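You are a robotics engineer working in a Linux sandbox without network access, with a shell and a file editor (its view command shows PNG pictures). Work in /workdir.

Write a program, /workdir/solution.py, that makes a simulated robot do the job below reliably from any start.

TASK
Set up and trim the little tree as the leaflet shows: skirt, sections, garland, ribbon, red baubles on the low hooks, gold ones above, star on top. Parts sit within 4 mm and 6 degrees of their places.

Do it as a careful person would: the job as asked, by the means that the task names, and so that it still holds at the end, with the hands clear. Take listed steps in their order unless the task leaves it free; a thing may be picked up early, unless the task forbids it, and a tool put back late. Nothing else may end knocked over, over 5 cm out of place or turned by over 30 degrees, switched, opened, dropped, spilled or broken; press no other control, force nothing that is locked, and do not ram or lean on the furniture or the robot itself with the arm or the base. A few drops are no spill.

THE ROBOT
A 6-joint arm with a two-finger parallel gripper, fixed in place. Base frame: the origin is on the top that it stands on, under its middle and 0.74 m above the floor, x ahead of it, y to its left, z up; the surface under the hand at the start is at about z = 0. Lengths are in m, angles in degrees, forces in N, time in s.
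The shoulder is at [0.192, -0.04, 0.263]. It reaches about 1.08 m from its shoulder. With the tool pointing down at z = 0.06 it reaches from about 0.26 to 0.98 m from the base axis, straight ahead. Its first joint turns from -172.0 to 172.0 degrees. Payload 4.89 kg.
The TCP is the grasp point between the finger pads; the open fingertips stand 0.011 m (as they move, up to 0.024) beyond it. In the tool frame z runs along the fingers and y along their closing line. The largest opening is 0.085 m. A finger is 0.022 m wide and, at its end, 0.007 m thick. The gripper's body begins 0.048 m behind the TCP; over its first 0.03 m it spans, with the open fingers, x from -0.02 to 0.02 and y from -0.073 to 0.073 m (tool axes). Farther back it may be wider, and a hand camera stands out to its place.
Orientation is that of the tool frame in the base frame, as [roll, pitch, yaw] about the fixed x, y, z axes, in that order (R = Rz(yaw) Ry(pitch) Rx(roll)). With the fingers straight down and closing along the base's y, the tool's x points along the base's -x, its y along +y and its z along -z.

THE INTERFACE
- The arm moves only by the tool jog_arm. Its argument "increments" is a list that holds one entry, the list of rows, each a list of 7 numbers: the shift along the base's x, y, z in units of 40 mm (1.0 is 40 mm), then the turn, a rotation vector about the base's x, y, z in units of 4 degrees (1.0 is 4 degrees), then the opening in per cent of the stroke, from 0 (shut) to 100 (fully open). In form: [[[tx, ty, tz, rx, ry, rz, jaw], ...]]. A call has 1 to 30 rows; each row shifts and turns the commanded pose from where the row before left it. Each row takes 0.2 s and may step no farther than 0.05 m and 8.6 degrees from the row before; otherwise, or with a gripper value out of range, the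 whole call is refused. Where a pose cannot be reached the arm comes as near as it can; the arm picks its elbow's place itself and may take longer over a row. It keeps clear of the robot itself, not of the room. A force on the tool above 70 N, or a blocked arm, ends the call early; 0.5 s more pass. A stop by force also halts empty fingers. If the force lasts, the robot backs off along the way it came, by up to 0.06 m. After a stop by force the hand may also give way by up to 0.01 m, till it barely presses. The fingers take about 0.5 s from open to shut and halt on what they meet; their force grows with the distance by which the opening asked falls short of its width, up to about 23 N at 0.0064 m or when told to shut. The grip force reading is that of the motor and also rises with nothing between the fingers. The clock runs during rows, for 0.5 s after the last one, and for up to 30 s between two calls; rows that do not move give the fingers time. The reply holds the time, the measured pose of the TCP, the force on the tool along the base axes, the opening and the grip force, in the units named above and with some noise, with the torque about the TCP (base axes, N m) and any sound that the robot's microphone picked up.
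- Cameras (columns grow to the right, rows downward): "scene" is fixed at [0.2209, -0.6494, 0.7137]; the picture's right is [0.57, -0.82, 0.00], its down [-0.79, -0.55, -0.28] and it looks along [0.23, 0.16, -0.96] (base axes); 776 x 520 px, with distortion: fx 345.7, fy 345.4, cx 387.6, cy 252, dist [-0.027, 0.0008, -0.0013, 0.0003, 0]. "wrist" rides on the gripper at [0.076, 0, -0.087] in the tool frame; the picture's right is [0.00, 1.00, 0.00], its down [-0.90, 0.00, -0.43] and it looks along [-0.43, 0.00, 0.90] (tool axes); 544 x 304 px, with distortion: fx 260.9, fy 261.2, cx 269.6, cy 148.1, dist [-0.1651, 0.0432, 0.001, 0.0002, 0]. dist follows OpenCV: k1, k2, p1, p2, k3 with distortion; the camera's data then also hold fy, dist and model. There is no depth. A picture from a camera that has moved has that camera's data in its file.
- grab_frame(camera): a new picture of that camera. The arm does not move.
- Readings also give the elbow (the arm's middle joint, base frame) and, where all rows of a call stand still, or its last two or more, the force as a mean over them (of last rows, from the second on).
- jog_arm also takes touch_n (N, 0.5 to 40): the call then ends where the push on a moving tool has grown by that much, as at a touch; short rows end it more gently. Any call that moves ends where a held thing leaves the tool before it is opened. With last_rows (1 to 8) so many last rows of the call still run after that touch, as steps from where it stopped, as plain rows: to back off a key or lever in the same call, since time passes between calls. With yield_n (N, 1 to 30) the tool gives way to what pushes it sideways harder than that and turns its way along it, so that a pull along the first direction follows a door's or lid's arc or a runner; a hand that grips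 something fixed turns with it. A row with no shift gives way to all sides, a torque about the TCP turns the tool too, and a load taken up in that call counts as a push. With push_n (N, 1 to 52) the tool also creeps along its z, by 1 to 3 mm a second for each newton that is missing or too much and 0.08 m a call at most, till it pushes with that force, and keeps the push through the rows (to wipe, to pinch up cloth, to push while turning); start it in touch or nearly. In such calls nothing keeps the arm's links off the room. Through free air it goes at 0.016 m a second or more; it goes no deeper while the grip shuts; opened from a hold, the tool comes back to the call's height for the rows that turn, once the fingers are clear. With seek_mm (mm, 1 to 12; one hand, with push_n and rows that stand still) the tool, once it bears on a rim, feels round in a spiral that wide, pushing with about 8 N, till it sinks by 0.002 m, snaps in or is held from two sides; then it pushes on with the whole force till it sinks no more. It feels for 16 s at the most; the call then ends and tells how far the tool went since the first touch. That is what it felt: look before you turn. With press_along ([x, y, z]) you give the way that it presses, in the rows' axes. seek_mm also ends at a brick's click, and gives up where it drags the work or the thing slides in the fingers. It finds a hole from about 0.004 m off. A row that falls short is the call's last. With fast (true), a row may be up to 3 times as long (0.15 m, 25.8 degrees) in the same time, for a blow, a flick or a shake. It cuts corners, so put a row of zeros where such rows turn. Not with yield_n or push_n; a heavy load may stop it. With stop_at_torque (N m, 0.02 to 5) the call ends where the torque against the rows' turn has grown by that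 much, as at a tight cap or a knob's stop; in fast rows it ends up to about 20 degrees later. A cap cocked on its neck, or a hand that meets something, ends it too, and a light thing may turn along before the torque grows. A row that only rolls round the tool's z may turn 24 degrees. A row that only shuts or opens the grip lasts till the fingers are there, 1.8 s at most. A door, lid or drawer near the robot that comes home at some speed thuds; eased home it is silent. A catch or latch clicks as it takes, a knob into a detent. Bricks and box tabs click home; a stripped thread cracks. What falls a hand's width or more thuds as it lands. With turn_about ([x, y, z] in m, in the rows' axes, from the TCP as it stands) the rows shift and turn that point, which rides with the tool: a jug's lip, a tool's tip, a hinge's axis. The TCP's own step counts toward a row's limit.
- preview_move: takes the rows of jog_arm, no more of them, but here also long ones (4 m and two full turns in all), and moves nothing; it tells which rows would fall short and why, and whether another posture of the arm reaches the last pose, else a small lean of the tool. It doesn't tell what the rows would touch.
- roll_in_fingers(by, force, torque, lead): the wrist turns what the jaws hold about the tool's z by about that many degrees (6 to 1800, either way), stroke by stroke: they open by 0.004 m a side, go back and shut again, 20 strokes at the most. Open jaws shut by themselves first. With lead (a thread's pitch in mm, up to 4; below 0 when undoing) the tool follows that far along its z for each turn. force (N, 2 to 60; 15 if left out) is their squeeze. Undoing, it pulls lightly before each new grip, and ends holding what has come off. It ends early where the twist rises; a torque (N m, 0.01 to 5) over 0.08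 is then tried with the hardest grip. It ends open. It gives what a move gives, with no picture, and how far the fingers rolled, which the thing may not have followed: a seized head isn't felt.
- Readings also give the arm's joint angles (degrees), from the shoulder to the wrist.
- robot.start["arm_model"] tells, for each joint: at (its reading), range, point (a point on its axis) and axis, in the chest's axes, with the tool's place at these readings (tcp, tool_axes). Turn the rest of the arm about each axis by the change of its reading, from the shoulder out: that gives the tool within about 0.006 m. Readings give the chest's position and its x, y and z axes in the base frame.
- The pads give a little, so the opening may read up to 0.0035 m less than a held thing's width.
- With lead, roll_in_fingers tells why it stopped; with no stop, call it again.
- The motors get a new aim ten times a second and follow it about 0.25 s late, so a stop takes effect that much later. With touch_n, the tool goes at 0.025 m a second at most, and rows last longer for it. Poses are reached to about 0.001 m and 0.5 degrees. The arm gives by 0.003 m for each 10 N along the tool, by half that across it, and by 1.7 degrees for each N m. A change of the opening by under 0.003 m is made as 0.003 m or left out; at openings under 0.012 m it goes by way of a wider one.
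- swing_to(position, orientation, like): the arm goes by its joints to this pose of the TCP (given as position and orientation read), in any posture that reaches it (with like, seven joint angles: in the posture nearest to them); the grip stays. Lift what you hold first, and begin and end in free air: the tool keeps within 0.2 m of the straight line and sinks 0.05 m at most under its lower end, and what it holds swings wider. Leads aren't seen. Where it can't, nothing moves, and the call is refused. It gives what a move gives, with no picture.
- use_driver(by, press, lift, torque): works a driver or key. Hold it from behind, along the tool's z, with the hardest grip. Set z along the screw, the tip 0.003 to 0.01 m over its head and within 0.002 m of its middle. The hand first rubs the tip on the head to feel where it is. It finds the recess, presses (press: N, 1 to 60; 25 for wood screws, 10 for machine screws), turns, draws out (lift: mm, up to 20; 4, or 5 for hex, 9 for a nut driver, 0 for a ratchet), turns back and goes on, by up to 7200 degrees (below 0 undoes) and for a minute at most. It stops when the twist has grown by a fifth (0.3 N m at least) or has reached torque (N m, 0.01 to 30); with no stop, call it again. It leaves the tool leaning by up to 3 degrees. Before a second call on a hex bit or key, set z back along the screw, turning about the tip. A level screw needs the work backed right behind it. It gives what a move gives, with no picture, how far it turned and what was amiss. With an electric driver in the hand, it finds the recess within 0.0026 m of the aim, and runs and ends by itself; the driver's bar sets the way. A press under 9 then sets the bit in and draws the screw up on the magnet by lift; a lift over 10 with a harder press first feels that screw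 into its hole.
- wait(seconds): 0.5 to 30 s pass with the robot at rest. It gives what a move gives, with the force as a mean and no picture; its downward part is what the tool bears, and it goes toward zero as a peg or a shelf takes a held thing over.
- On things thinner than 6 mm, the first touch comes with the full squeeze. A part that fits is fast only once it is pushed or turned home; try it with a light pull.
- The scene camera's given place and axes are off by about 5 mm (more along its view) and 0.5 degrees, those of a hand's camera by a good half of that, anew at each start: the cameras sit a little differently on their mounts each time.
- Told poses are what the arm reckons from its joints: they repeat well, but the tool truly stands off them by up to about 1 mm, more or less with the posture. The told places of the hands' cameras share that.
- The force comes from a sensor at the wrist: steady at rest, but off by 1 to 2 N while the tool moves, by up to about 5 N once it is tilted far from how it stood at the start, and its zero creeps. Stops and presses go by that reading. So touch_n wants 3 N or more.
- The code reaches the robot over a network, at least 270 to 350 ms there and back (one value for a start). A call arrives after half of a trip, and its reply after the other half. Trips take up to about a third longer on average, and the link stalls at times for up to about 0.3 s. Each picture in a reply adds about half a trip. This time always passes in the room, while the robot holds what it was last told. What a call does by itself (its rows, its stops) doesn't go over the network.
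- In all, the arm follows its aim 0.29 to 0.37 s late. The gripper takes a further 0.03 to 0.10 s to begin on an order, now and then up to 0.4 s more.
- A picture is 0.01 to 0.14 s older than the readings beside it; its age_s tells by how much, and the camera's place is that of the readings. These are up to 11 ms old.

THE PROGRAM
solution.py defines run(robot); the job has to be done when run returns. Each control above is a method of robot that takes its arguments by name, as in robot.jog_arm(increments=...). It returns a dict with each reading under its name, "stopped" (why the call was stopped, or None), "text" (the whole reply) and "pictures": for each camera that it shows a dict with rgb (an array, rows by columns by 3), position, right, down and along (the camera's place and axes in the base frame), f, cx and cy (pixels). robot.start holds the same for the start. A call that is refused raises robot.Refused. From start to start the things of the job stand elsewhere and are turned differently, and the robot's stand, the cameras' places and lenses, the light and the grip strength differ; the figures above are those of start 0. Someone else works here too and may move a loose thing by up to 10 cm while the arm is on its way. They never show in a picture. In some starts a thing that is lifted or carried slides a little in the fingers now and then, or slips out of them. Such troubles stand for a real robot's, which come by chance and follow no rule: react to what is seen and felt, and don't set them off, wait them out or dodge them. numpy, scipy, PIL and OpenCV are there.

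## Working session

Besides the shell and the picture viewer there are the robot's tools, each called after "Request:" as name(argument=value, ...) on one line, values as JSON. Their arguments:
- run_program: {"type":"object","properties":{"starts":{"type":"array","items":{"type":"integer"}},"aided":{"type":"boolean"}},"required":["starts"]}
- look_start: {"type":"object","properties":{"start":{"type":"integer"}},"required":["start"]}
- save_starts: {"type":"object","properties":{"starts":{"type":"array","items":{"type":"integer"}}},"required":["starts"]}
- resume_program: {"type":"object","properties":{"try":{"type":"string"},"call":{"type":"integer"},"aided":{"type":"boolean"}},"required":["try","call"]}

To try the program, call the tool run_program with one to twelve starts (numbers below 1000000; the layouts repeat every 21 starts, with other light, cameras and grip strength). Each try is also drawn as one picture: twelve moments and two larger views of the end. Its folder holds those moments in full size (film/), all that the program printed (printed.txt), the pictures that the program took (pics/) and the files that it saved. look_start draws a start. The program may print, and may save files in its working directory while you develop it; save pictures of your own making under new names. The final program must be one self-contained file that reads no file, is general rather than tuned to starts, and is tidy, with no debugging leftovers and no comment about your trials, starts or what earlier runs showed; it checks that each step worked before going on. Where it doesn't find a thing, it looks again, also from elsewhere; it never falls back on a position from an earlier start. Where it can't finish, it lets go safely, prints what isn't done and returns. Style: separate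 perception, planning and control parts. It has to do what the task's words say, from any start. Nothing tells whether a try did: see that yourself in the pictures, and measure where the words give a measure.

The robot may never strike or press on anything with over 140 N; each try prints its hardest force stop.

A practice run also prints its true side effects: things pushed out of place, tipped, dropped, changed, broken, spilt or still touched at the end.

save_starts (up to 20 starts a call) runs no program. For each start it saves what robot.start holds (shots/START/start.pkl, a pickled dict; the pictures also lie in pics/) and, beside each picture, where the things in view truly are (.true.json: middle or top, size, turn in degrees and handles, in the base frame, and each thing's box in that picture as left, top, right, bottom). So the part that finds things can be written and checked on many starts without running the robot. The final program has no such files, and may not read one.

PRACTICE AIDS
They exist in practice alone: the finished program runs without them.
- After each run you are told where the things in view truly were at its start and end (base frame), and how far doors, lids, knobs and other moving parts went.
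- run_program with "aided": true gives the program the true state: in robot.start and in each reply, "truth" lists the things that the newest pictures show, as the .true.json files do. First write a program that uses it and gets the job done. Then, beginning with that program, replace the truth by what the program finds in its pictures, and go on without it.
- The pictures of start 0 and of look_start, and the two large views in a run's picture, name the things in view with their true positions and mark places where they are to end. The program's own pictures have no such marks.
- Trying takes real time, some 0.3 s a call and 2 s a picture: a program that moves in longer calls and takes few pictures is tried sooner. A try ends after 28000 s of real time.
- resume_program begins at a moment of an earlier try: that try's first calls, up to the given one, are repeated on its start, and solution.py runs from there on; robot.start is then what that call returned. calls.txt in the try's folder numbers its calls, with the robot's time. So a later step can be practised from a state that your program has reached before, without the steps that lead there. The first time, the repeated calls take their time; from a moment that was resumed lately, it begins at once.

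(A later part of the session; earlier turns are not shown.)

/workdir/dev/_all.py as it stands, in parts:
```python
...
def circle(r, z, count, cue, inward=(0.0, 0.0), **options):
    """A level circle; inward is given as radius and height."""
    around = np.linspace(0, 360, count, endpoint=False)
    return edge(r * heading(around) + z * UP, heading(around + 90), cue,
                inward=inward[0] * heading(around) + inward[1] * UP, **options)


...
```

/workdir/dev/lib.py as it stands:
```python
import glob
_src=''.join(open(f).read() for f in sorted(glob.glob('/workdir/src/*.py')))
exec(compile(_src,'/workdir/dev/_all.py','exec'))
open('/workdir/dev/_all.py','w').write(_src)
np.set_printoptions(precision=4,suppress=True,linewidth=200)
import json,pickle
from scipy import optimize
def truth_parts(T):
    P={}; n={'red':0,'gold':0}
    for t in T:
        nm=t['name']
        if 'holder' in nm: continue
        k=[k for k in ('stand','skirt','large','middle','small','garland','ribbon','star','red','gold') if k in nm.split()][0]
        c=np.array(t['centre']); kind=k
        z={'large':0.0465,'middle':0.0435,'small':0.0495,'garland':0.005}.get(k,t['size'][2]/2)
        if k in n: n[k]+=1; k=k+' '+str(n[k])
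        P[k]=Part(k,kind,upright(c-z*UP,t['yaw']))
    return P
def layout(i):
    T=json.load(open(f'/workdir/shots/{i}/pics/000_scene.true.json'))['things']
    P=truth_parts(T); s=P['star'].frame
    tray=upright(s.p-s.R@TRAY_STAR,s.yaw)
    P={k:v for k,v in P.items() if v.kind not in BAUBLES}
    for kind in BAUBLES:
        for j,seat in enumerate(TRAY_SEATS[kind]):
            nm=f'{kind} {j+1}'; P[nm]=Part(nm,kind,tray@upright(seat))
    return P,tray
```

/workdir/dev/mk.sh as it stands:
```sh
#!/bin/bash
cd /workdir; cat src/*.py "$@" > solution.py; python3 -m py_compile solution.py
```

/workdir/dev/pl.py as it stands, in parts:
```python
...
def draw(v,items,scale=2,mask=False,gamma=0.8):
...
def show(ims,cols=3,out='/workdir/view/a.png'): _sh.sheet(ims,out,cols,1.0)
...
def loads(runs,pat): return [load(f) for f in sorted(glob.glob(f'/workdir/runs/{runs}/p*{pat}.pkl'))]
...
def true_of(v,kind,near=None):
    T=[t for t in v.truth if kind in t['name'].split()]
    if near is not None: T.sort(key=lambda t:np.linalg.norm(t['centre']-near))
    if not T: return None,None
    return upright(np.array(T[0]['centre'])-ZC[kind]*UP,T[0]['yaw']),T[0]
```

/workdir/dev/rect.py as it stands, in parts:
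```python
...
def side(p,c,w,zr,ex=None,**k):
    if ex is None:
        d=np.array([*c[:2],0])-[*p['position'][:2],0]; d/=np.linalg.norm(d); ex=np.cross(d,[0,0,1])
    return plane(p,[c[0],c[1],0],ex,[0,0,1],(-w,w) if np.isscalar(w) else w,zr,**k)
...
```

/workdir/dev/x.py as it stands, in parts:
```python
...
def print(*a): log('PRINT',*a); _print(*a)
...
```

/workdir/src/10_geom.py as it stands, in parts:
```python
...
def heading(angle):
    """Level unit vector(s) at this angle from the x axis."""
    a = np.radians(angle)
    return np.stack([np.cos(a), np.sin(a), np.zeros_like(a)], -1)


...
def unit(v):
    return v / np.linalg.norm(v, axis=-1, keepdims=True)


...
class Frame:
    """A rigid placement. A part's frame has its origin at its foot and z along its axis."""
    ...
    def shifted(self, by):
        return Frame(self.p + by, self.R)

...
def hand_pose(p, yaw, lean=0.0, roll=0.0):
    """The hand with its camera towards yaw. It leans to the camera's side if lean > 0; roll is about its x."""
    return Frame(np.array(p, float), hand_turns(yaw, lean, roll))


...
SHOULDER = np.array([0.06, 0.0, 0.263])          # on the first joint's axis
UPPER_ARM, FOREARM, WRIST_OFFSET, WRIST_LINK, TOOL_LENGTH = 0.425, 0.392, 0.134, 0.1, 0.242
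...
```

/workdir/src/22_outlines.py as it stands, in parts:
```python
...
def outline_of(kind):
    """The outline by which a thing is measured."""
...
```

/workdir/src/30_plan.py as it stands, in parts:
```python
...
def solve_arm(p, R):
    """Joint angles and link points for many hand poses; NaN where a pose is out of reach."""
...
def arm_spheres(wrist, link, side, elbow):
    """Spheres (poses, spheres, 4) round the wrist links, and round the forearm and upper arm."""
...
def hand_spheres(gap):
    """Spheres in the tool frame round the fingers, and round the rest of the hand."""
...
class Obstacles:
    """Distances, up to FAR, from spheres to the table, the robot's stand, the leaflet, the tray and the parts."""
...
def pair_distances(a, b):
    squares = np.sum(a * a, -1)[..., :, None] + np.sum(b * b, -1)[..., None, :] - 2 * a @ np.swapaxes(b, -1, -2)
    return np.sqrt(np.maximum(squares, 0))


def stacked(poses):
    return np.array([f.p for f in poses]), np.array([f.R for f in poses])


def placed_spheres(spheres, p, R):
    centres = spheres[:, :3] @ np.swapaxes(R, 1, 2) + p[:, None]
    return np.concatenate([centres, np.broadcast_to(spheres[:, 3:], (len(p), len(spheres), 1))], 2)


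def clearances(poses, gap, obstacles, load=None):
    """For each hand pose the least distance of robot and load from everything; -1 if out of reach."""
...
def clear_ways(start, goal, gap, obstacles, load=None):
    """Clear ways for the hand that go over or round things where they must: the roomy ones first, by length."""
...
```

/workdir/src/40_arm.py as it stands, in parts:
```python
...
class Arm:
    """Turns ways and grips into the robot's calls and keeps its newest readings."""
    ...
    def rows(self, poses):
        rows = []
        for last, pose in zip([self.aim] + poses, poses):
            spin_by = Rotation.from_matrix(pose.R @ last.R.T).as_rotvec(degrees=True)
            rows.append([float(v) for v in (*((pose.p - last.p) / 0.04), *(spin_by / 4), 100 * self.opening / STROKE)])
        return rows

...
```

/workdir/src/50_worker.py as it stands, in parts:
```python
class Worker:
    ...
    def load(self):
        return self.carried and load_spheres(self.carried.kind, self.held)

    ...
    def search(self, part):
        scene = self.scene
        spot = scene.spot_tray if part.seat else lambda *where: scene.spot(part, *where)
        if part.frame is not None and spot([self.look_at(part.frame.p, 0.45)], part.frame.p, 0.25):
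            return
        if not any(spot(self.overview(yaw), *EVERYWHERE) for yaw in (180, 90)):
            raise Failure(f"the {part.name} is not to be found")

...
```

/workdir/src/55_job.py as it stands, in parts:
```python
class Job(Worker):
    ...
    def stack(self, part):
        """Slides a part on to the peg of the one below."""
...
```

```bash
cd /workdir && cat > dev/t_self.py <<'EOF'
exec(open('/workdir/dev/lib.py').read())
import re,collections
O=pickle.load(open('/workdir/runs/021_start9/prev.pkl','rb'))
why=collections.Counter(); B=[]; OKS=[]
for poses,text in O:
    F=[Frame(*f) for f in poses]
    m=re.search(r'\(row (\d+): ([^;]*); short by ([\d.]+) m and ([\d.]+) degrees',text)
    if not m: why[text[:40]]+=1; OKS+=F[10:] if 'every row' in text else []; continue
    k=int(m[1])-1; why[(m[2],k>=10)]+=1
    if k<11: continue
    OKS+=F[10:k]
    if 'body' in m[2] or 'itself' in m[2]:
        d=F[k].p-F[k-1].p; s=min(float(m[3])/np.linalg.norm(d),1)
        B.append((Frame(F[k].p-s*d,F[k].R),float(m[4]),m[2],F[k]))
print(why)
pickle.dump(([(b[0].p,b[0].R,b[1],b[2],b[3].p) for b in B],[(f.p,f.R) for f in OKS]),open('/workdir/dev/self.pkl','wb'))
def comps(F):
    p,R=stacked(F); angles,links=solve_arm(p,R); near,far=arm_spheres(*links); tips,body=hand_spheres(0.085)
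    G={'tips':placed_spheres(tips,p,R),'body':placed_spheres(body[:-2],p,R),'cam':placed_spheres(body[-2:],p,R),'w':near[:,:4],'knee':near[:,4:],'fore':far[:,:11]}
    out={}
    for n,s in G.items():
        fr,half=Obstacles([]).boxes[0]
        d=np.abs(s[...,:3]-fr.p)-half; out[n+'-box']=(np.linalg.norm(np.maximum(d,0),axis=-1)+np.minimum(d.max(-1),0)-s[...,3]).min(1)
        out[n+'-post']=(np.hypot(s[...,0]+0.09,s[...,1]+0.168)-0.026-s[...,3]).min(1)
        col=np.broadcast_to([[*SHOULDER[:2], z, 0.075] for z in (0.12, 0.17, 0.22, 0.28)], (len(p), 4, 4))
        for m,o in (('col',col),('fore',far[:,:11]),('upper',far[:,11:])):
            if (n,m) in (('fore','fore'),('knee','fore'),('fore','upper'),('w','fore')): continue
            out[n+'-'+m]=(pair_distances(s[...,:3],o[...,:3])-s[...,3:]-o[:,None,:,3]).min((1,2))
    return out,angles
cb,ab=comps([b[0] for b in B]); co,ao=comps(OKS)
names=list(cb); M=np.array([cb[n] for n in names]).T; lo=np.array([np.nanmin(co[n]) for n in names])
best=np.nanargmin(M-lo,1)
for k,n in enumerate(names):
    v=M[best==k,k]; print('%-12s ok-min %.0f'%(n,1000*lo[k]),len(v),np.round(1000*np.percentile(v,[0,10,50,90,100])) if len(v) else '')
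print(np.nanmin(ao,0),np.nanmax(ao,0))
EOF
python3 dev/t_self.py
```

```text
Counter({("the arm would meet the robot's body", True): 704, 'every row is in reach': 153, ('joint 6 at its end (1 is at the shoulder)', True): 25, ("the arm can't take that pose from this posture", True): 9, ('joint 1 at its end (1 is at the shoulder)', True): 4, ("the arm would meet the robot's body", False): 3, ('joint 4 at its end (1 is at the shoulder)', True): 2})
tips-box     ok-min -8 86 [-9. -4. -2.  2.  7.]
tips-post    ok-min 59 2 [59. 60. 65. 69. 70.]
tips-col     ok-min 5 3 [ 5.  5.  7. 15. 16.]
tips-fore    ok-min 63 2 [63. 64. 65. 67. 67.]
tips-upper   ok-min 12 59 [ 7. 16. 22. 28. 34.]
body-box     ok-min -9 10 [-9. -7. -4.  2.  3.]
body-post    ok-min 42 0 
body-col     ok-min 3 1 [9. 9. 9. 9. 9.]
body-fore    ok-min 14 0 
body-upper   ok-min -5 5 [-12.  -7.   4.  16.  17.]
cam-box      ok-min -3 4 [-7. -6. -2.  3.  5.]
cam-post     ok-min 64 2 [64. 65. 67. 70. 71.]
cam-col      ok-min 16 0 
cam-fore     ok-min 7 0 
cam-upper    ok-min 11 18 [11. 13. 16. 20. 31.]
w-box        ok-min 11 6 [10. 10. 17. 24. 30.]
w-post       ok-min 52 1 [66. 66. 66. 66. 66.]
w-col        ok-min 59 142 [59. 61. 64. 69. 82.]
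w-upper      ok-min 3 60 [ 3.  4.  7.  9. 11.]
knee-box     ok-min -0 2 [-0. -0.  0.  0.  0.]
knee-post    ok-min 2 19 [ 2.  3. 12. 28. 31.]
knee-col     ok-min 19 137 [19. 21. 23. 27. 35.]
knee-upper   ok-min 22 123 [22. 25. 30. 32. 33.]
fore-box     ok-min 16 5 [21. 22. 24. 36. 40.]
fore-post    ok-min 1 16 [ 1. 14. 27. 30. 33.]
fore-col     ok-min 20 1 [46. 46. 46. 46. 46.]
[-167.2849  -87.8716   61.6267   22.8888   21.91   -177.2468] [ 32.0153  67.6859 160.4377 273.5455 149.5508 170.7566]
```

```bash
cd /workdir && cat >> dev/t_self.py <<'EOF'
c,a=comps([hand_pose([0.188,-0.362,0.084],7,-26),hand_pose([0.2,-0.3,0.065],7,-26)])
for n in names:
    if (c[n]-lo[names.index(n)]).min()<0.02: print(n,c[n])
for n in ('w-col','knee-col','knee-upper','w-upper','tips-upper'):
    k=names.index(n); print(n); print(np.round(np.percentile(ab[best==k],[0,10,50,90,100],axis=0)).T.astype(int).tolist())
EOF
python3 dev/t_self.py | tail -18; ls runs/021_start9/film
```

```text
knee-post    ok-min 2 19 [ 2.  3. 12. 28. 31.]
knee-col     ok-min 19 137 [19. 21. 23. 27. 35.]
knee-upper   ok-min 22 123 [22. 25. 30. 32. 33.]
fore-box     ok-min 16 5 [21. 22. 24. 36. 40.]
fore-post    ok-min 1 16 [ 1. 14. 27. 30. 33.]
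fore-col     ok-min 20 1 [46. 46. 46. 46. 46.]
[-167.2849  -87.8716   61.6267   22.8888   21.91   -177.2468] [ 32.0153  67.6859 160.4377 273.5455 149.5508 170.7566]
knee-post [0.0204 0.0045]
w-col
[[-118, -95, -56, -1, 30], [-44, -20, -3, 44, 52], [154, 158, 159, 160, 160], [141, 151, 172, 216, 252], [28, 61, 95, 126, 143], [-175, -145, 15, 130, 168]]
knee-col
[[-128, -109, -61, -22, 5], [-61, -45, -21, -6, 44], [157, 158, 159, 159, 160], [101, 118, 134, 154, 256], [36, 58, 85, 115, 140], [-176, -137, 3, 115, 163]]
knee-upper
[[-114, -91, -47, -6, 23], [-2, 10, 21, 34, 39], [159, 159, 159, 160, 160], [105, 180, 204, 227, 252], [22, 58, 97, 129, 140], [-176, -155, -11, 109, 164]]
w-upper
[[-107, -86, -48, 7, 17], [-1, 3, 9, 19, 30], [159, 159, 160, 160, 160], [148, 152, 165, 174, 178], [31, 41, 92, 127, 138], [-140, -105, 40, 117, 161]]
tips-upper
[[-141, -117, -80, -45, -29], [-73, -63, -46, -20, -6], [128, 135, 144, 154, 156], [39, 56, 83, 97, 106], [48, 55, 69, 94, 101], [-167, -148, -46, 60, 147]]
00_0s.png
01_21s.png
02_42s.png
03_73s.png
04_94s.png
05_117s.png
06_145s.png
07_178s.png
08_220s.png
09_301s.png
10_370s.png
11_433s.png
```

View /workdir/runs/019_start9/film.png

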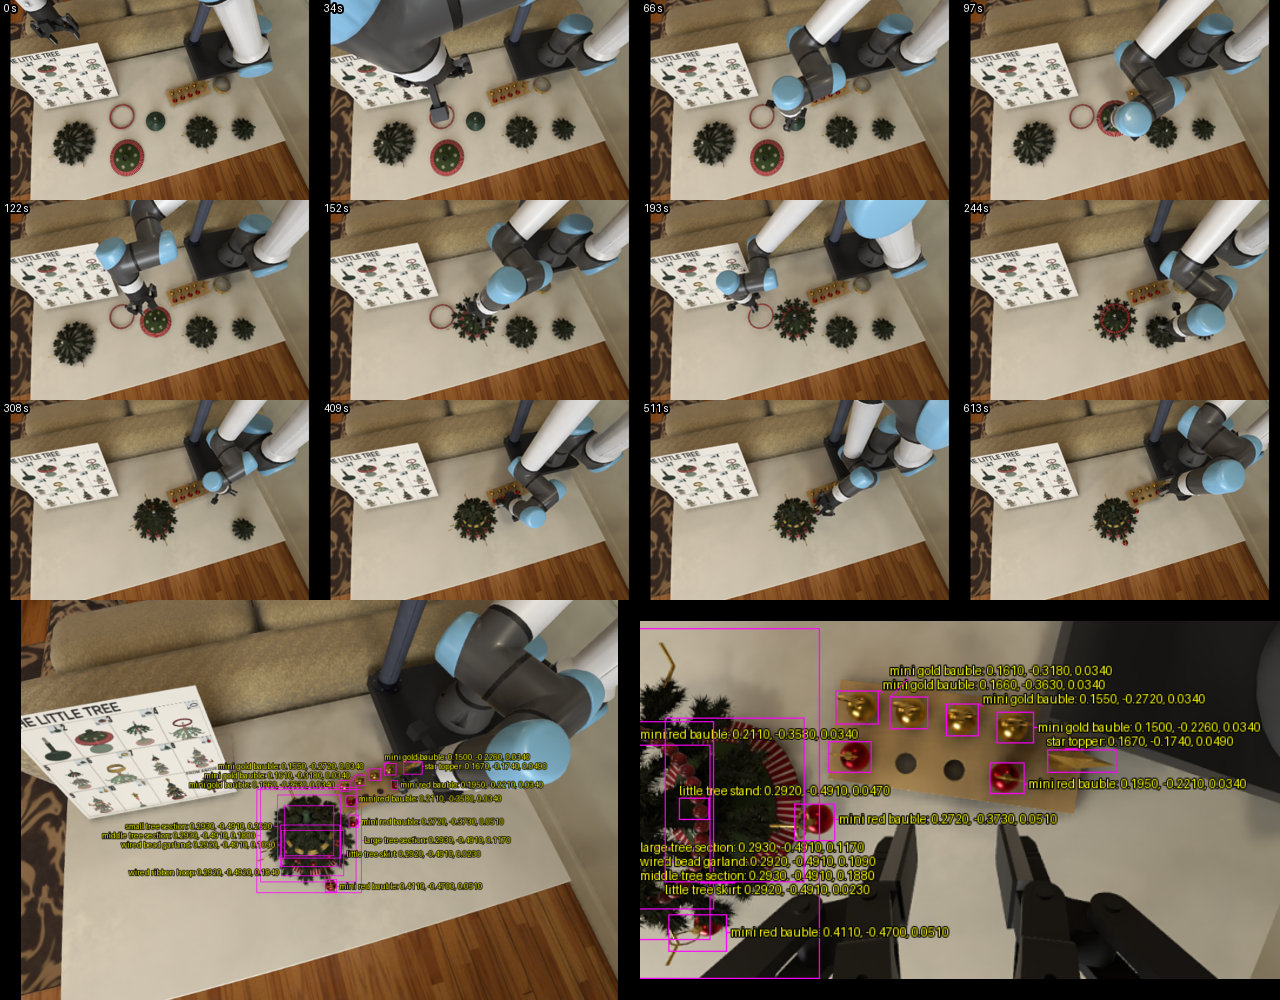

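```bash
cd /workdir && cat > dev/t_self2.py <<'EOF'
exec(open('/workdir/dev/lib.py').read())
B,OKS=pickle.load(open('/workdir/dev/self.pkl','rb'))
FB=[Frame(b[0],b[1]) for b in B]; FO=[Frame(*f) for f in OKS]
def prep(F):
    p,R=stacked(F); a,l=solve_arm(p,R); k=a[:,2]<157; p,R=p[k],R[k]; a,l=solve_arm(p,R); return p,R,a,l
b,o=prep(FB),prep(FO); print(len(b[0]),len(o[0]))
def comps(D,x):
    p,R,a,l=D; near,far=arm_spheres(*l); tips,body=hand_spheres(0.085); wrist,link,side,elbow=l
    G={'tips':placed_spheres(tips,p,R),'body':placed_spheres(body[:-2],p,R),'cam':placed_spheres(body[-2:],p,R),'w':near[:,:4],'knee':near[:,4:],'fore':far[:,:11]}
    out={}
    for n in ('knee','fore','w'):
        s=G[n]; out[n+'-post']=(np.hypot(s[...,0]-x[0]-x[2]*(s[...,2]-0.3),s[...,1]-x[1]-x[3]*(s[...,2]-0.3))-0.026-s[...,3]).min(1)
    fr,half=Obstacles([]).boxes[0]
    for n in ('tips','body','cam','w','knee'):
        s=G[n]; d=np.abs(s[...,:3]-fr.p)-half; out[n+'-box']=(np.linalg.norm(np.maximum(d,0),axis=-1)+np.minimum(d.max(-1),0)-s[...,3]).min(1)
    up=far[:,11:].copy(); up[...,:3]+=x[4]*side[:,None]
    col=np.broadcast_to([[*SHOULDER[:2], z, 0.075] for z in (0.12, 0.17, 0.22, 0.28)], (len(p), 4, 4))
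    for n in ('tips','body','cam'):
        s=G[n]
        for m,q in (('upper',up),('col',col),('fore',far[:,:11])): out[n+'-'+m]=(pair_distances(s[...,:3],q[...,:3])-s[...,3:]-q[:,None,:,3]).min((1,2))
    return out
def loss(x,show=False):
    cb,co=comps(b,x),comps(o,x); names=list(cb); lo=np.array([np.percentile(co[n],0.03) for n in names])
    M=np.array([cb[n] for n in names]).T; best=np.argmin(M-lo,1)
    if show:
        for k,n in enumerate(names):
            v=M[best==k,k]; print('%-12s ok-min %.0f'%(n,1000*lo[k]),len(v),np.round(1000*np.percentile(v,[0,10,50,90,100])) if len(v) else '')
    return np.mean(np.minimum(np.abs((M-lo).min(1)),0.03))
x0=np.array([-0.09,-0.168,0,0,0])
r=optimize.minimize(loss,x0,method='Nelder-Mead',options=dict(maxfev=220,initial_simplex=np.vstack([x0,x0+np.diag([0.02,0.02,0.05,0.05,0.01])])))
print(r.x,r.fun,loss(x0)); loss(r.x,True)
EOF
python3 dev/t_self2.py
```

```text
228 11085
[-0.0667 -0.1781 -0.0268  0.0709 -0.0061] 0.005448406800725179 0.006929123277975748
knee-post    ok-min -16 12 [-20. -17. -14.  -7.  -6.]
fore-post    ok-min -0 28 [-9.  1. 10. 17. 21.]
w-post       ok-min 36 0 
tips-box     ok-min -6 68 [-9. -4. -2.  2.  3.]
body-box     ok-min -4 10 [-9. -7. -2.  2.  4.]
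cam-box      ok-min 9 2 [-7. -7. -4. -2. -1.]
w-box        ok-min 18 7 [10. 10. 18. 32. 36.]
knee-box     ok-min 9 6 [-0.  0. 15. 21. 22.]
tips-upper   ok-min 19 44 [13. 19. 23. 26. 27.]
tips-col     ok-min 17 3 [16. 18. 25. 26. 26.]
tips-fore    ok-min 67 1 [63. 63. 63. 63. 63.]
body-upper   ok-min 18 28 [-1. 19. 23. 30. 38.]
body-col     ok-min 20 2 [ 3.  5. 13. 22. 24.]
body-fore    ok-min 17 1 [44. 44. 44. 44. 44.]
cam-upper    ok-min 17 16 [14. 15. 17. 20. 22.]
cam-col      ok-min 22 0 
cam-fore     ok-min 11 0 
```

```bash
cd /workdir && cat > dev/e8.py <<'EOF'
import pickle,re
def run(robot):
    arm=Arm(robot); rng=np.random.default_rng(2); ob=Obstacles([]); ob.posts=[]; out=[]
    while len(out)<700:
        s=rng.choice([1,-1])
        g=hand_pose([0.4,rng.uniform(-0.55,-0.18),rng.choice([rng.uniform(0.03,0.15),rng.uniform(0.03,0.35)])],(s>0)*180+rng.uniform(-70,70),s*rng.uniform(5,66))
        line=[g.shifted([-0.004*k,0,0]) for k in range(100)]
        a=clearances(line,0.035,ob); b=clearances(line,0.035,Obstacles([]))
        k=np.argmax(b<0.025)
        if k<3 or k>78 or a[:k+10].min()<0.015: continue
        line=line[k-3:k+19]
        way=next(clear_ways(arm.pose,line[0],0.035,Obstacles([])),None)
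        if not way: continue
        poses=[way[k] for k in np.unique(np.linspace(0,len(way)-1,8).round().astype(int))]
        try: text=robot.preview_move(increments=[arm.rows(poses+line)])['text']
        except robot.Refused: continue
        out.append(([(f.p,f.R) for f in poses+line],text))
    pickle.dump(out,open('prev.pkl','wb'))
EOF
dev/mk.sh dev/e8.py
```

```text
(no output)
```

Request:
run_program(starts=[14], aided=true)

```text
start 14: the program ran to its end; ended at 266 s after 700 calls; force stops 0; side effects: none; picture: runs/022_start14/film.png
truly, at the start (base frame, m): little tree stand middle [0.287, -0.516, 0.047], turned 98.0 degrees; large tree section middle [0.341, -0.907, 0.047], turned 96.0 degrees; small tree section middle [0.46, -0.06, 0.05], turned 82.0 degrees; wired bead garland middle [0.223, -0.665, 0.005], turned 86.0 degrees; middle tree section middle [0.425, -0.285, 0.044], turned 90.0 degrees; wired ribbon hoop middle [0.253, -0.069, 0.009], turned 72.0 degrees; star topper middle [0.244, -0.211, 0.049], turned 88.0 degrees; little tree skirt middle [0.453, -0.66, 0.022], turned 91.0 degrees; bauble holder middle [0.241, -0.307, 0.014], turned 88.0 degrees
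truly, at the end (base frame, m): little tree stand middle [0.287, -0.516, 0.047], turned 98.0 degrees; large tree section middle [0.341, -0.907, 0.047], turned 96.0 degrees; small tree section middle [0.46, -0.06, 0.05], turned 82.0 degrees; wired bead garland middle [0.223, -0.665, 0.005], turned 86.0 degrees; middle tree section middle [0.425, -0.285, 0.044], turned 90.0 degrees; wired ribbon hoop middle [0.253, -0.069, 0.009], turned 72.0 degrees; star topper middle [0.244, -0.211, 0.049], turned 88.0 degrees; little tree skirt middle [0.453, -0.66, 0.022], turned 91.0 degrees; bauble holder middle [0.241, -0.307, 0.014], turned 88.0 degrees
```

```bash
cd /workdir && cat > dev/t_self3.py <<'EOF'
exec(open('/workdir/dev/lib.py').read())
import re,collections
O=pickle.load(open('/workdir/runs/022_start14/prev.pkl','rb')); why=collections.Counter(); B=[];OK=[]
for poses,text in O:
    F=[Frame(*f) for f in poses]
    m=re.search(r'\(row (\d+): ([^;]*); short by ([\d.]+) m and ([\d.]+) degrees',text)
    if not m: why[text[:30]]+=1; OK.append(F[-1]); continue
    k=int(m[1])-1; why[(m[2],k>8)]+=1
    if k>8 and 'body' in m[2]: B.append(F[k].shifted([float(m[3]),0,0]))
print(why)
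def prep(F):
    p,R=stacked(F); a,l=solve_arm(p,R); return l
b,o=prep(B),prep(OK)
def dist(l,x):
    wrist,link,side,elbow=l; knee=wrist-WRIST_LINK*link
    def seg(a,b,r):
        t=np.linspace(0,1,40)[None,:,None]; P=a[:,None]*(1-t)+b[:,None]*t
        return (np.hypot(P[...,0]-x[0],P[...,1]-x[1])-r).min(1)
    return np.stack([seg(knee,knee-x[2]*side,x[3]),seg(knee-x[4]*side,elbow,x[5]),seg(wrist,knee-x[6]*link,x[7])],1)
def res(x): return np.concatenate([dist(b,x).min(1),np.minimum(dist(o,x).min(1),0)])
r=optimize.least_squares(res,[-0.09,-0.168,0.15,0.09,0.127,0.09,0.02,0.09],loss='soft_l1',f_scale=0.002)
print(r.x,np.percentile(r.fun[:len(B)],[0,5,50,95,100]),np.bincount(dist(b,r.x).argmin(1)),r.fun[len(B):].min(initial=0))
EOF
python3 dev/t_self3.py
```

```text
Counter({("the arm would meet the robot's body", True): 488, 'every row is in reach': 210, ("the arm would meet the robot's body", False): 2})
[-0.0131 -0.2261  0.037   0.1048  0.1159  0.0033 -0.0596 -0.0017] [-0.0413 -0.0057  0.0002  0.0089  0.0405] [309 179] -0.010453079082264088
```

```bash
cd /workdir && cat >> dev/t_self3.py <<'EOF'
im=np.full((900,900,3),255,np.uint8)
def px(p): return (int(450+(p[0]+0.05)*1800),int(450-(p[1]+0.22)*1800))
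for l,c in ((b,(0,0,255)),):
    wrist,link,side,elbow=l; knee=wrist-WRIST_LINK*link
    for k in range(0,len(knee),3):
        e=knee[k]-0.127*side[k]
        cv2.line(im,px(knee[k]),px(e),(0,0,255),1); cv2.line(im,px(e),px(elbow[k]),(255,0,0),1); cv2.circle(im,px(e),2,(0,0,0),-1)
cv2.circle(im,px([-0.09,-0.168]),int(0.026*1800),(0,160,0),2)
cv2.imwrite('/workdir/view/a.png',im)
EOF
python3 dev/t_self3.py
```

```text
Counter({("the arm would meet the robot's body", True): 488, 'every row is in reach': 210, ("the arm would meet the robot's body", False): 2})
[-0.0131 -0.2261  0.037   0.1048  0.1159  0.0033 -0.0596 -0.0017] [-0.0413 -0.0057  0.0002  0.0089  0.0405] [309 179] -0.010453079082264088
```

View /workdir/view/a.png

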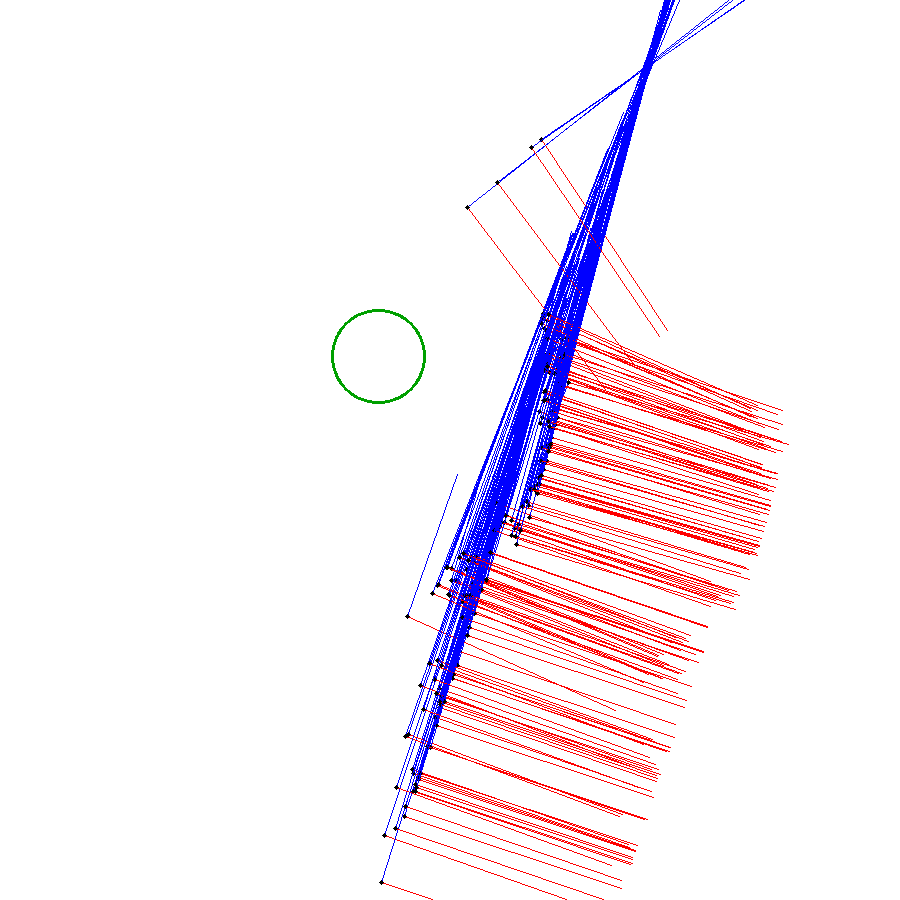

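```bash
cd /workdir && cat >> dev/t_self3.py <<'EOF'
im=np.full((800,1400,3),255,np.uint8)
for F,okk in ((B,0),(OK,1)):
    a,(wrist,link,side,elbow)=solve_arm(*stacked(F)); knee=wrist-WRIST_LINK*link; out=heading(a[:,0]); reach=np.sum((knee-SHOULDER)*out,1)
    for k in range(len(F)):
        u=(int(reach[k]*2200),int(800-knee[k,2]*1100))
        if okk and a[k,0]>-103: continue
        cv2.putText(im,'%d'%(-a[k,0]-100),u,0,0.4,(0,150,0) if okk else (0,0,255),1)
for r in np.arange(0,0.65,0.1): cv2.putText(im,'%.1f'%r,(int(r*2200),790),0,0.5,0,1); cv2.putText(im,'%.1f'%r,(5,int(800-r*1100)),0,0.5,0,1)
cv2.imwrite('/workdir/view/a.png',im)
EOF
python3 dev/t_self3.py
```

```text
Counter({("the arm would meet the robot's body", True): 488, 'every row is in reach': 210, ("the arm would meet the robot's body", False): 2})
[-0.0131 -0.2261  0.037   0.1048  0.1159  0.0033 -0.0596 -0.0017] [-0.0413 -0.0057  0.0002  0.0089  0.0405] [309 179] -0.010453079082264088
```

View /workdir/view/a.png

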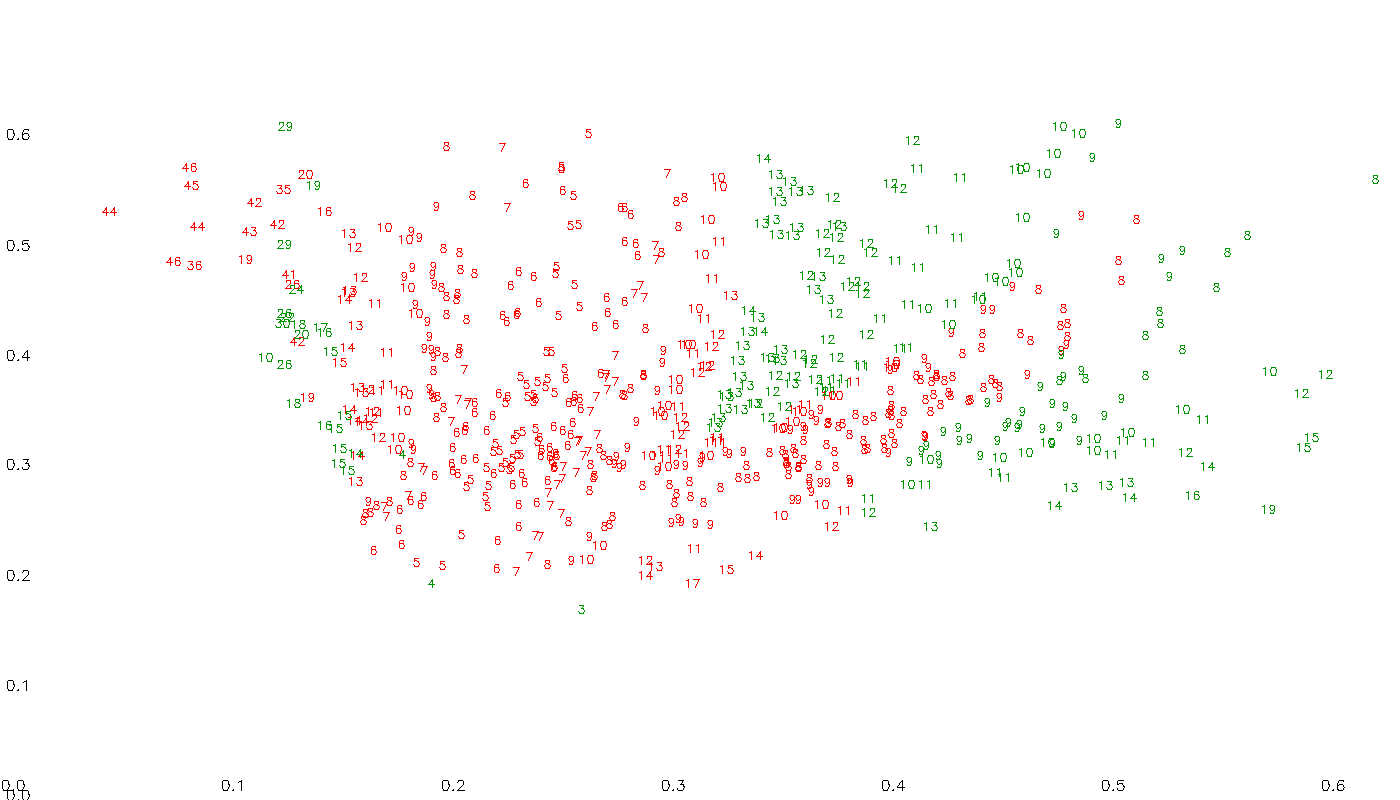

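```bash
cd /workdir && cat > dev/t_self4.py <<'EOF'
src=open('/workdir/dev/t_self3.py').read(); exec(src[:src.index('def dist')])
def dist(l,x):
    wrist,link,side,elbow=l; knee=wrist-WRIST_LINK*link
    def seg(a,b,r):
        t=np.linspace(0,1,40)[None,:,None]; P=a[:,None]*(1-t)+b[:,None]*t
        return (np.hypot(P[...,0]-x[0],P[...,1]-x[1])-r).min(1)
    return np.stack([seg(knee,knee-0.15*side,x[2]),seg(knee-0.127*side,elbow,x[3]),seg(elbow,elbow,x[4])],1)
def res(x): return np.concatenate([dist(b,x).min(1),np.minimum(dist(o,x).min(1),0)])
for x0 in ([-0.09,-0.168,0.09,0.07,0.09],[-0.1,-0.2,0.1,0.07,0.1]):
    r=optimize.least_squares(res,x0,loss='cauchy',f_scale=0.002)
    print(r.x,np.percentile(r.fun[:len(B)],[0,5,25,50,75,95,100]),np.bincount(dist(b,r.x).argmin(1)),r.fun[len(B):].min(initial=0))
EOF
python3 dev/t_self4.py
```

```text
Counter({("the arm would meet the robot's body", True): 488, 'every row is in reach': 210, ("the arm would meet the robot's body", False): 2})
[-0.1469 -0.175   0.1343  0.1369  0.0953] [-0.0282 -0.0081 -0.003   0.0011  0.0047  0.0083  0.0875] [304 184] -0.028382125210251255
[-0.1515 -0.1732  0.1392  0.1304  0.1427] [-0.0294 -0.0074 -0.0025  0.0016  0.0095  0.0171  0.0874] [351  68  69] -0.030305205521587844
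```

```bash
cd /workdir && cat > dev/t_self4.py <<'EOF'
src=open('/workdir/dev/t_self3.py').read(); exec(src[:src.index('def dist')])
def dist(l,x):
    wrist,link,side,elbow=l; knee=wrist-WRIST_LINK*link; ax=unit(np.array([x[5],x[6],1]))
    def seg(a,b,r,n=40):
        t=np.linspace(0,1,n)[None,:,None]; P=a[:,None]*(1-t)+b[:,None]*t
        return (np.linalg.norm(np.cross(P-[x[0],x[1],0.3],ax),axis=-1)-r).min(1)
    f=lambda t: (knee-0.127*side)*(1-t)+elbow*t
    return np.stack([seg(knee,knee-0.15*side,x[2]),seg(f(x[7]),f(x[7]),x[3]),seg(elbow,elbow,x[4])],1)
def res(x): return np.concatenate([dist(b,x).min(1),np.minimum(dist(o,x).min(1),0)])
for t in (0.33,0.5,0.66):
    r=optimize.least_squares(res,[-0.09,-0.168,0.09,0.09,0.08,0,-0.1,t],loss='cauchy',f_scale=0.002)
    print(r.x,np.percentile(r.fun[:len(B)],[0,5,25,50,75,95,100]),np.bincount(dist(b,r.x).argmin(1)),r.fun[len(B):].min(initial=0))
EOF
python3 dev/t_self4.py
```

```text
Counter({("the arm would meet the robot's body", True): 488, 'every row is in reach': 210, ("the arm would meet the robot's body", False): 2})
[-0.092  -0.167   0.0734  0.1054  0.0921  0.0315  0.0979  0.2229] [-0.0059 -0.0024 -0.0007  0.0001  0.0009  0.0059  0.0816] [ 77 256 155] -0.0049347888132983825
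[-0.1165 -0.1768  0.1059  0.1118  0.0344 -0.0386 -0.1374  0.628 ] [-0.0293 -0.0048 -0.0013  0.0004  0.0016  0.0114  0.1188] [326 162] -0.011760258214051675
[-0.1165 -0.1768  0.1059  0.1118  0.041  -0.0386 -0.1374  0.628 ] [-0.0293 -0.0048 -0.0013  0.0004  0.0016  0.0114  0.1188] [326 162] -0.011760275207927329
```

```bash
cd /workdir && cat > dev/t_self4.py <<'EOF'
src=open('/workdir/dev/t_self3.py').read(); exec(src[:src.index('def dist')])
def dist(l,x):
    wrist,link,side,elbow=l; knee=wrist-WRIST_LINK*link
    def seg(a,b,r,n=40):
        t=np.linspace(0,1,n)[None,:,None]; P=a[:,None]*(1-t)+b[:,None]*t
        return (np.hypot(P[...,0]-x[0],P[...,1]-x[1])-r).min(1)
    f=lambda t: (knee-0.127*side)*(1-t)+elbow*t
    return np.stack([seg(knee,knee-0.15*side,x[2]),seg(f(x[5]),f(x[5]),x[3]),seg(f(x[6]),f(x[6]),x[4])],1)
def res(x): return np.concatenate([dist(b,x).min(1),np.minimum(dist(o,x).min(1),0)])
for t in (0.7,1.0):
    r=optimize.least_squares(res,[-0.09,-0.168,0.073,0.105,0.09,0.22,t],loss='cauchy',f_scale=0.002)
    print(r.x,np.percentile(r.fun[:len(B)],[0,5,25,50,75,95,100]),np.bincount(dist(b,r.x).argmin(1)),r.fun[len(B):].min(initial=0))
EOF
python3 dev/t_self4.py
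```

```text
Counter({("the arm would meet the robot's body", True): 488, 'every row is in reach': 210, ("the arm would meet the robot's body", False): 2})
[-0.0875 -0.1667  0.0708  0.1021  0.0884  0.1608  0.831 ] [-0.0046 -0.0014 -0.0003  0.0001  0.0005  0.0047  0.1   ] [ 79 247 162] -0.003673418429021885
[-0.0875 -0.1667  0.0708  0.1021  0.0884  0.1609  0.831 ] [-0.0046 -0.0014 -0.0003  0.0001  0.0005  0.0047  0.1   ] [ 79 247 162] -0.0036739128600657422
```

```bash
cd /workdir && cat > dev/t1.py <<'EOF'
exec(open('/workdir/dev/pl.py').read())
ims=[]
for run in ('019_start14','019_start13'):
    for v in loads(run,'star*take')+loads(run,'star*gauge')[:2]:
        f,t=true_of(v,'star'); ims.append(draw(v,[(outline_of('star'),f)],2)[200:608,300:790])
show(ims,3)
EOF
python3 dev/t1.py
```

```text
(no output)
```

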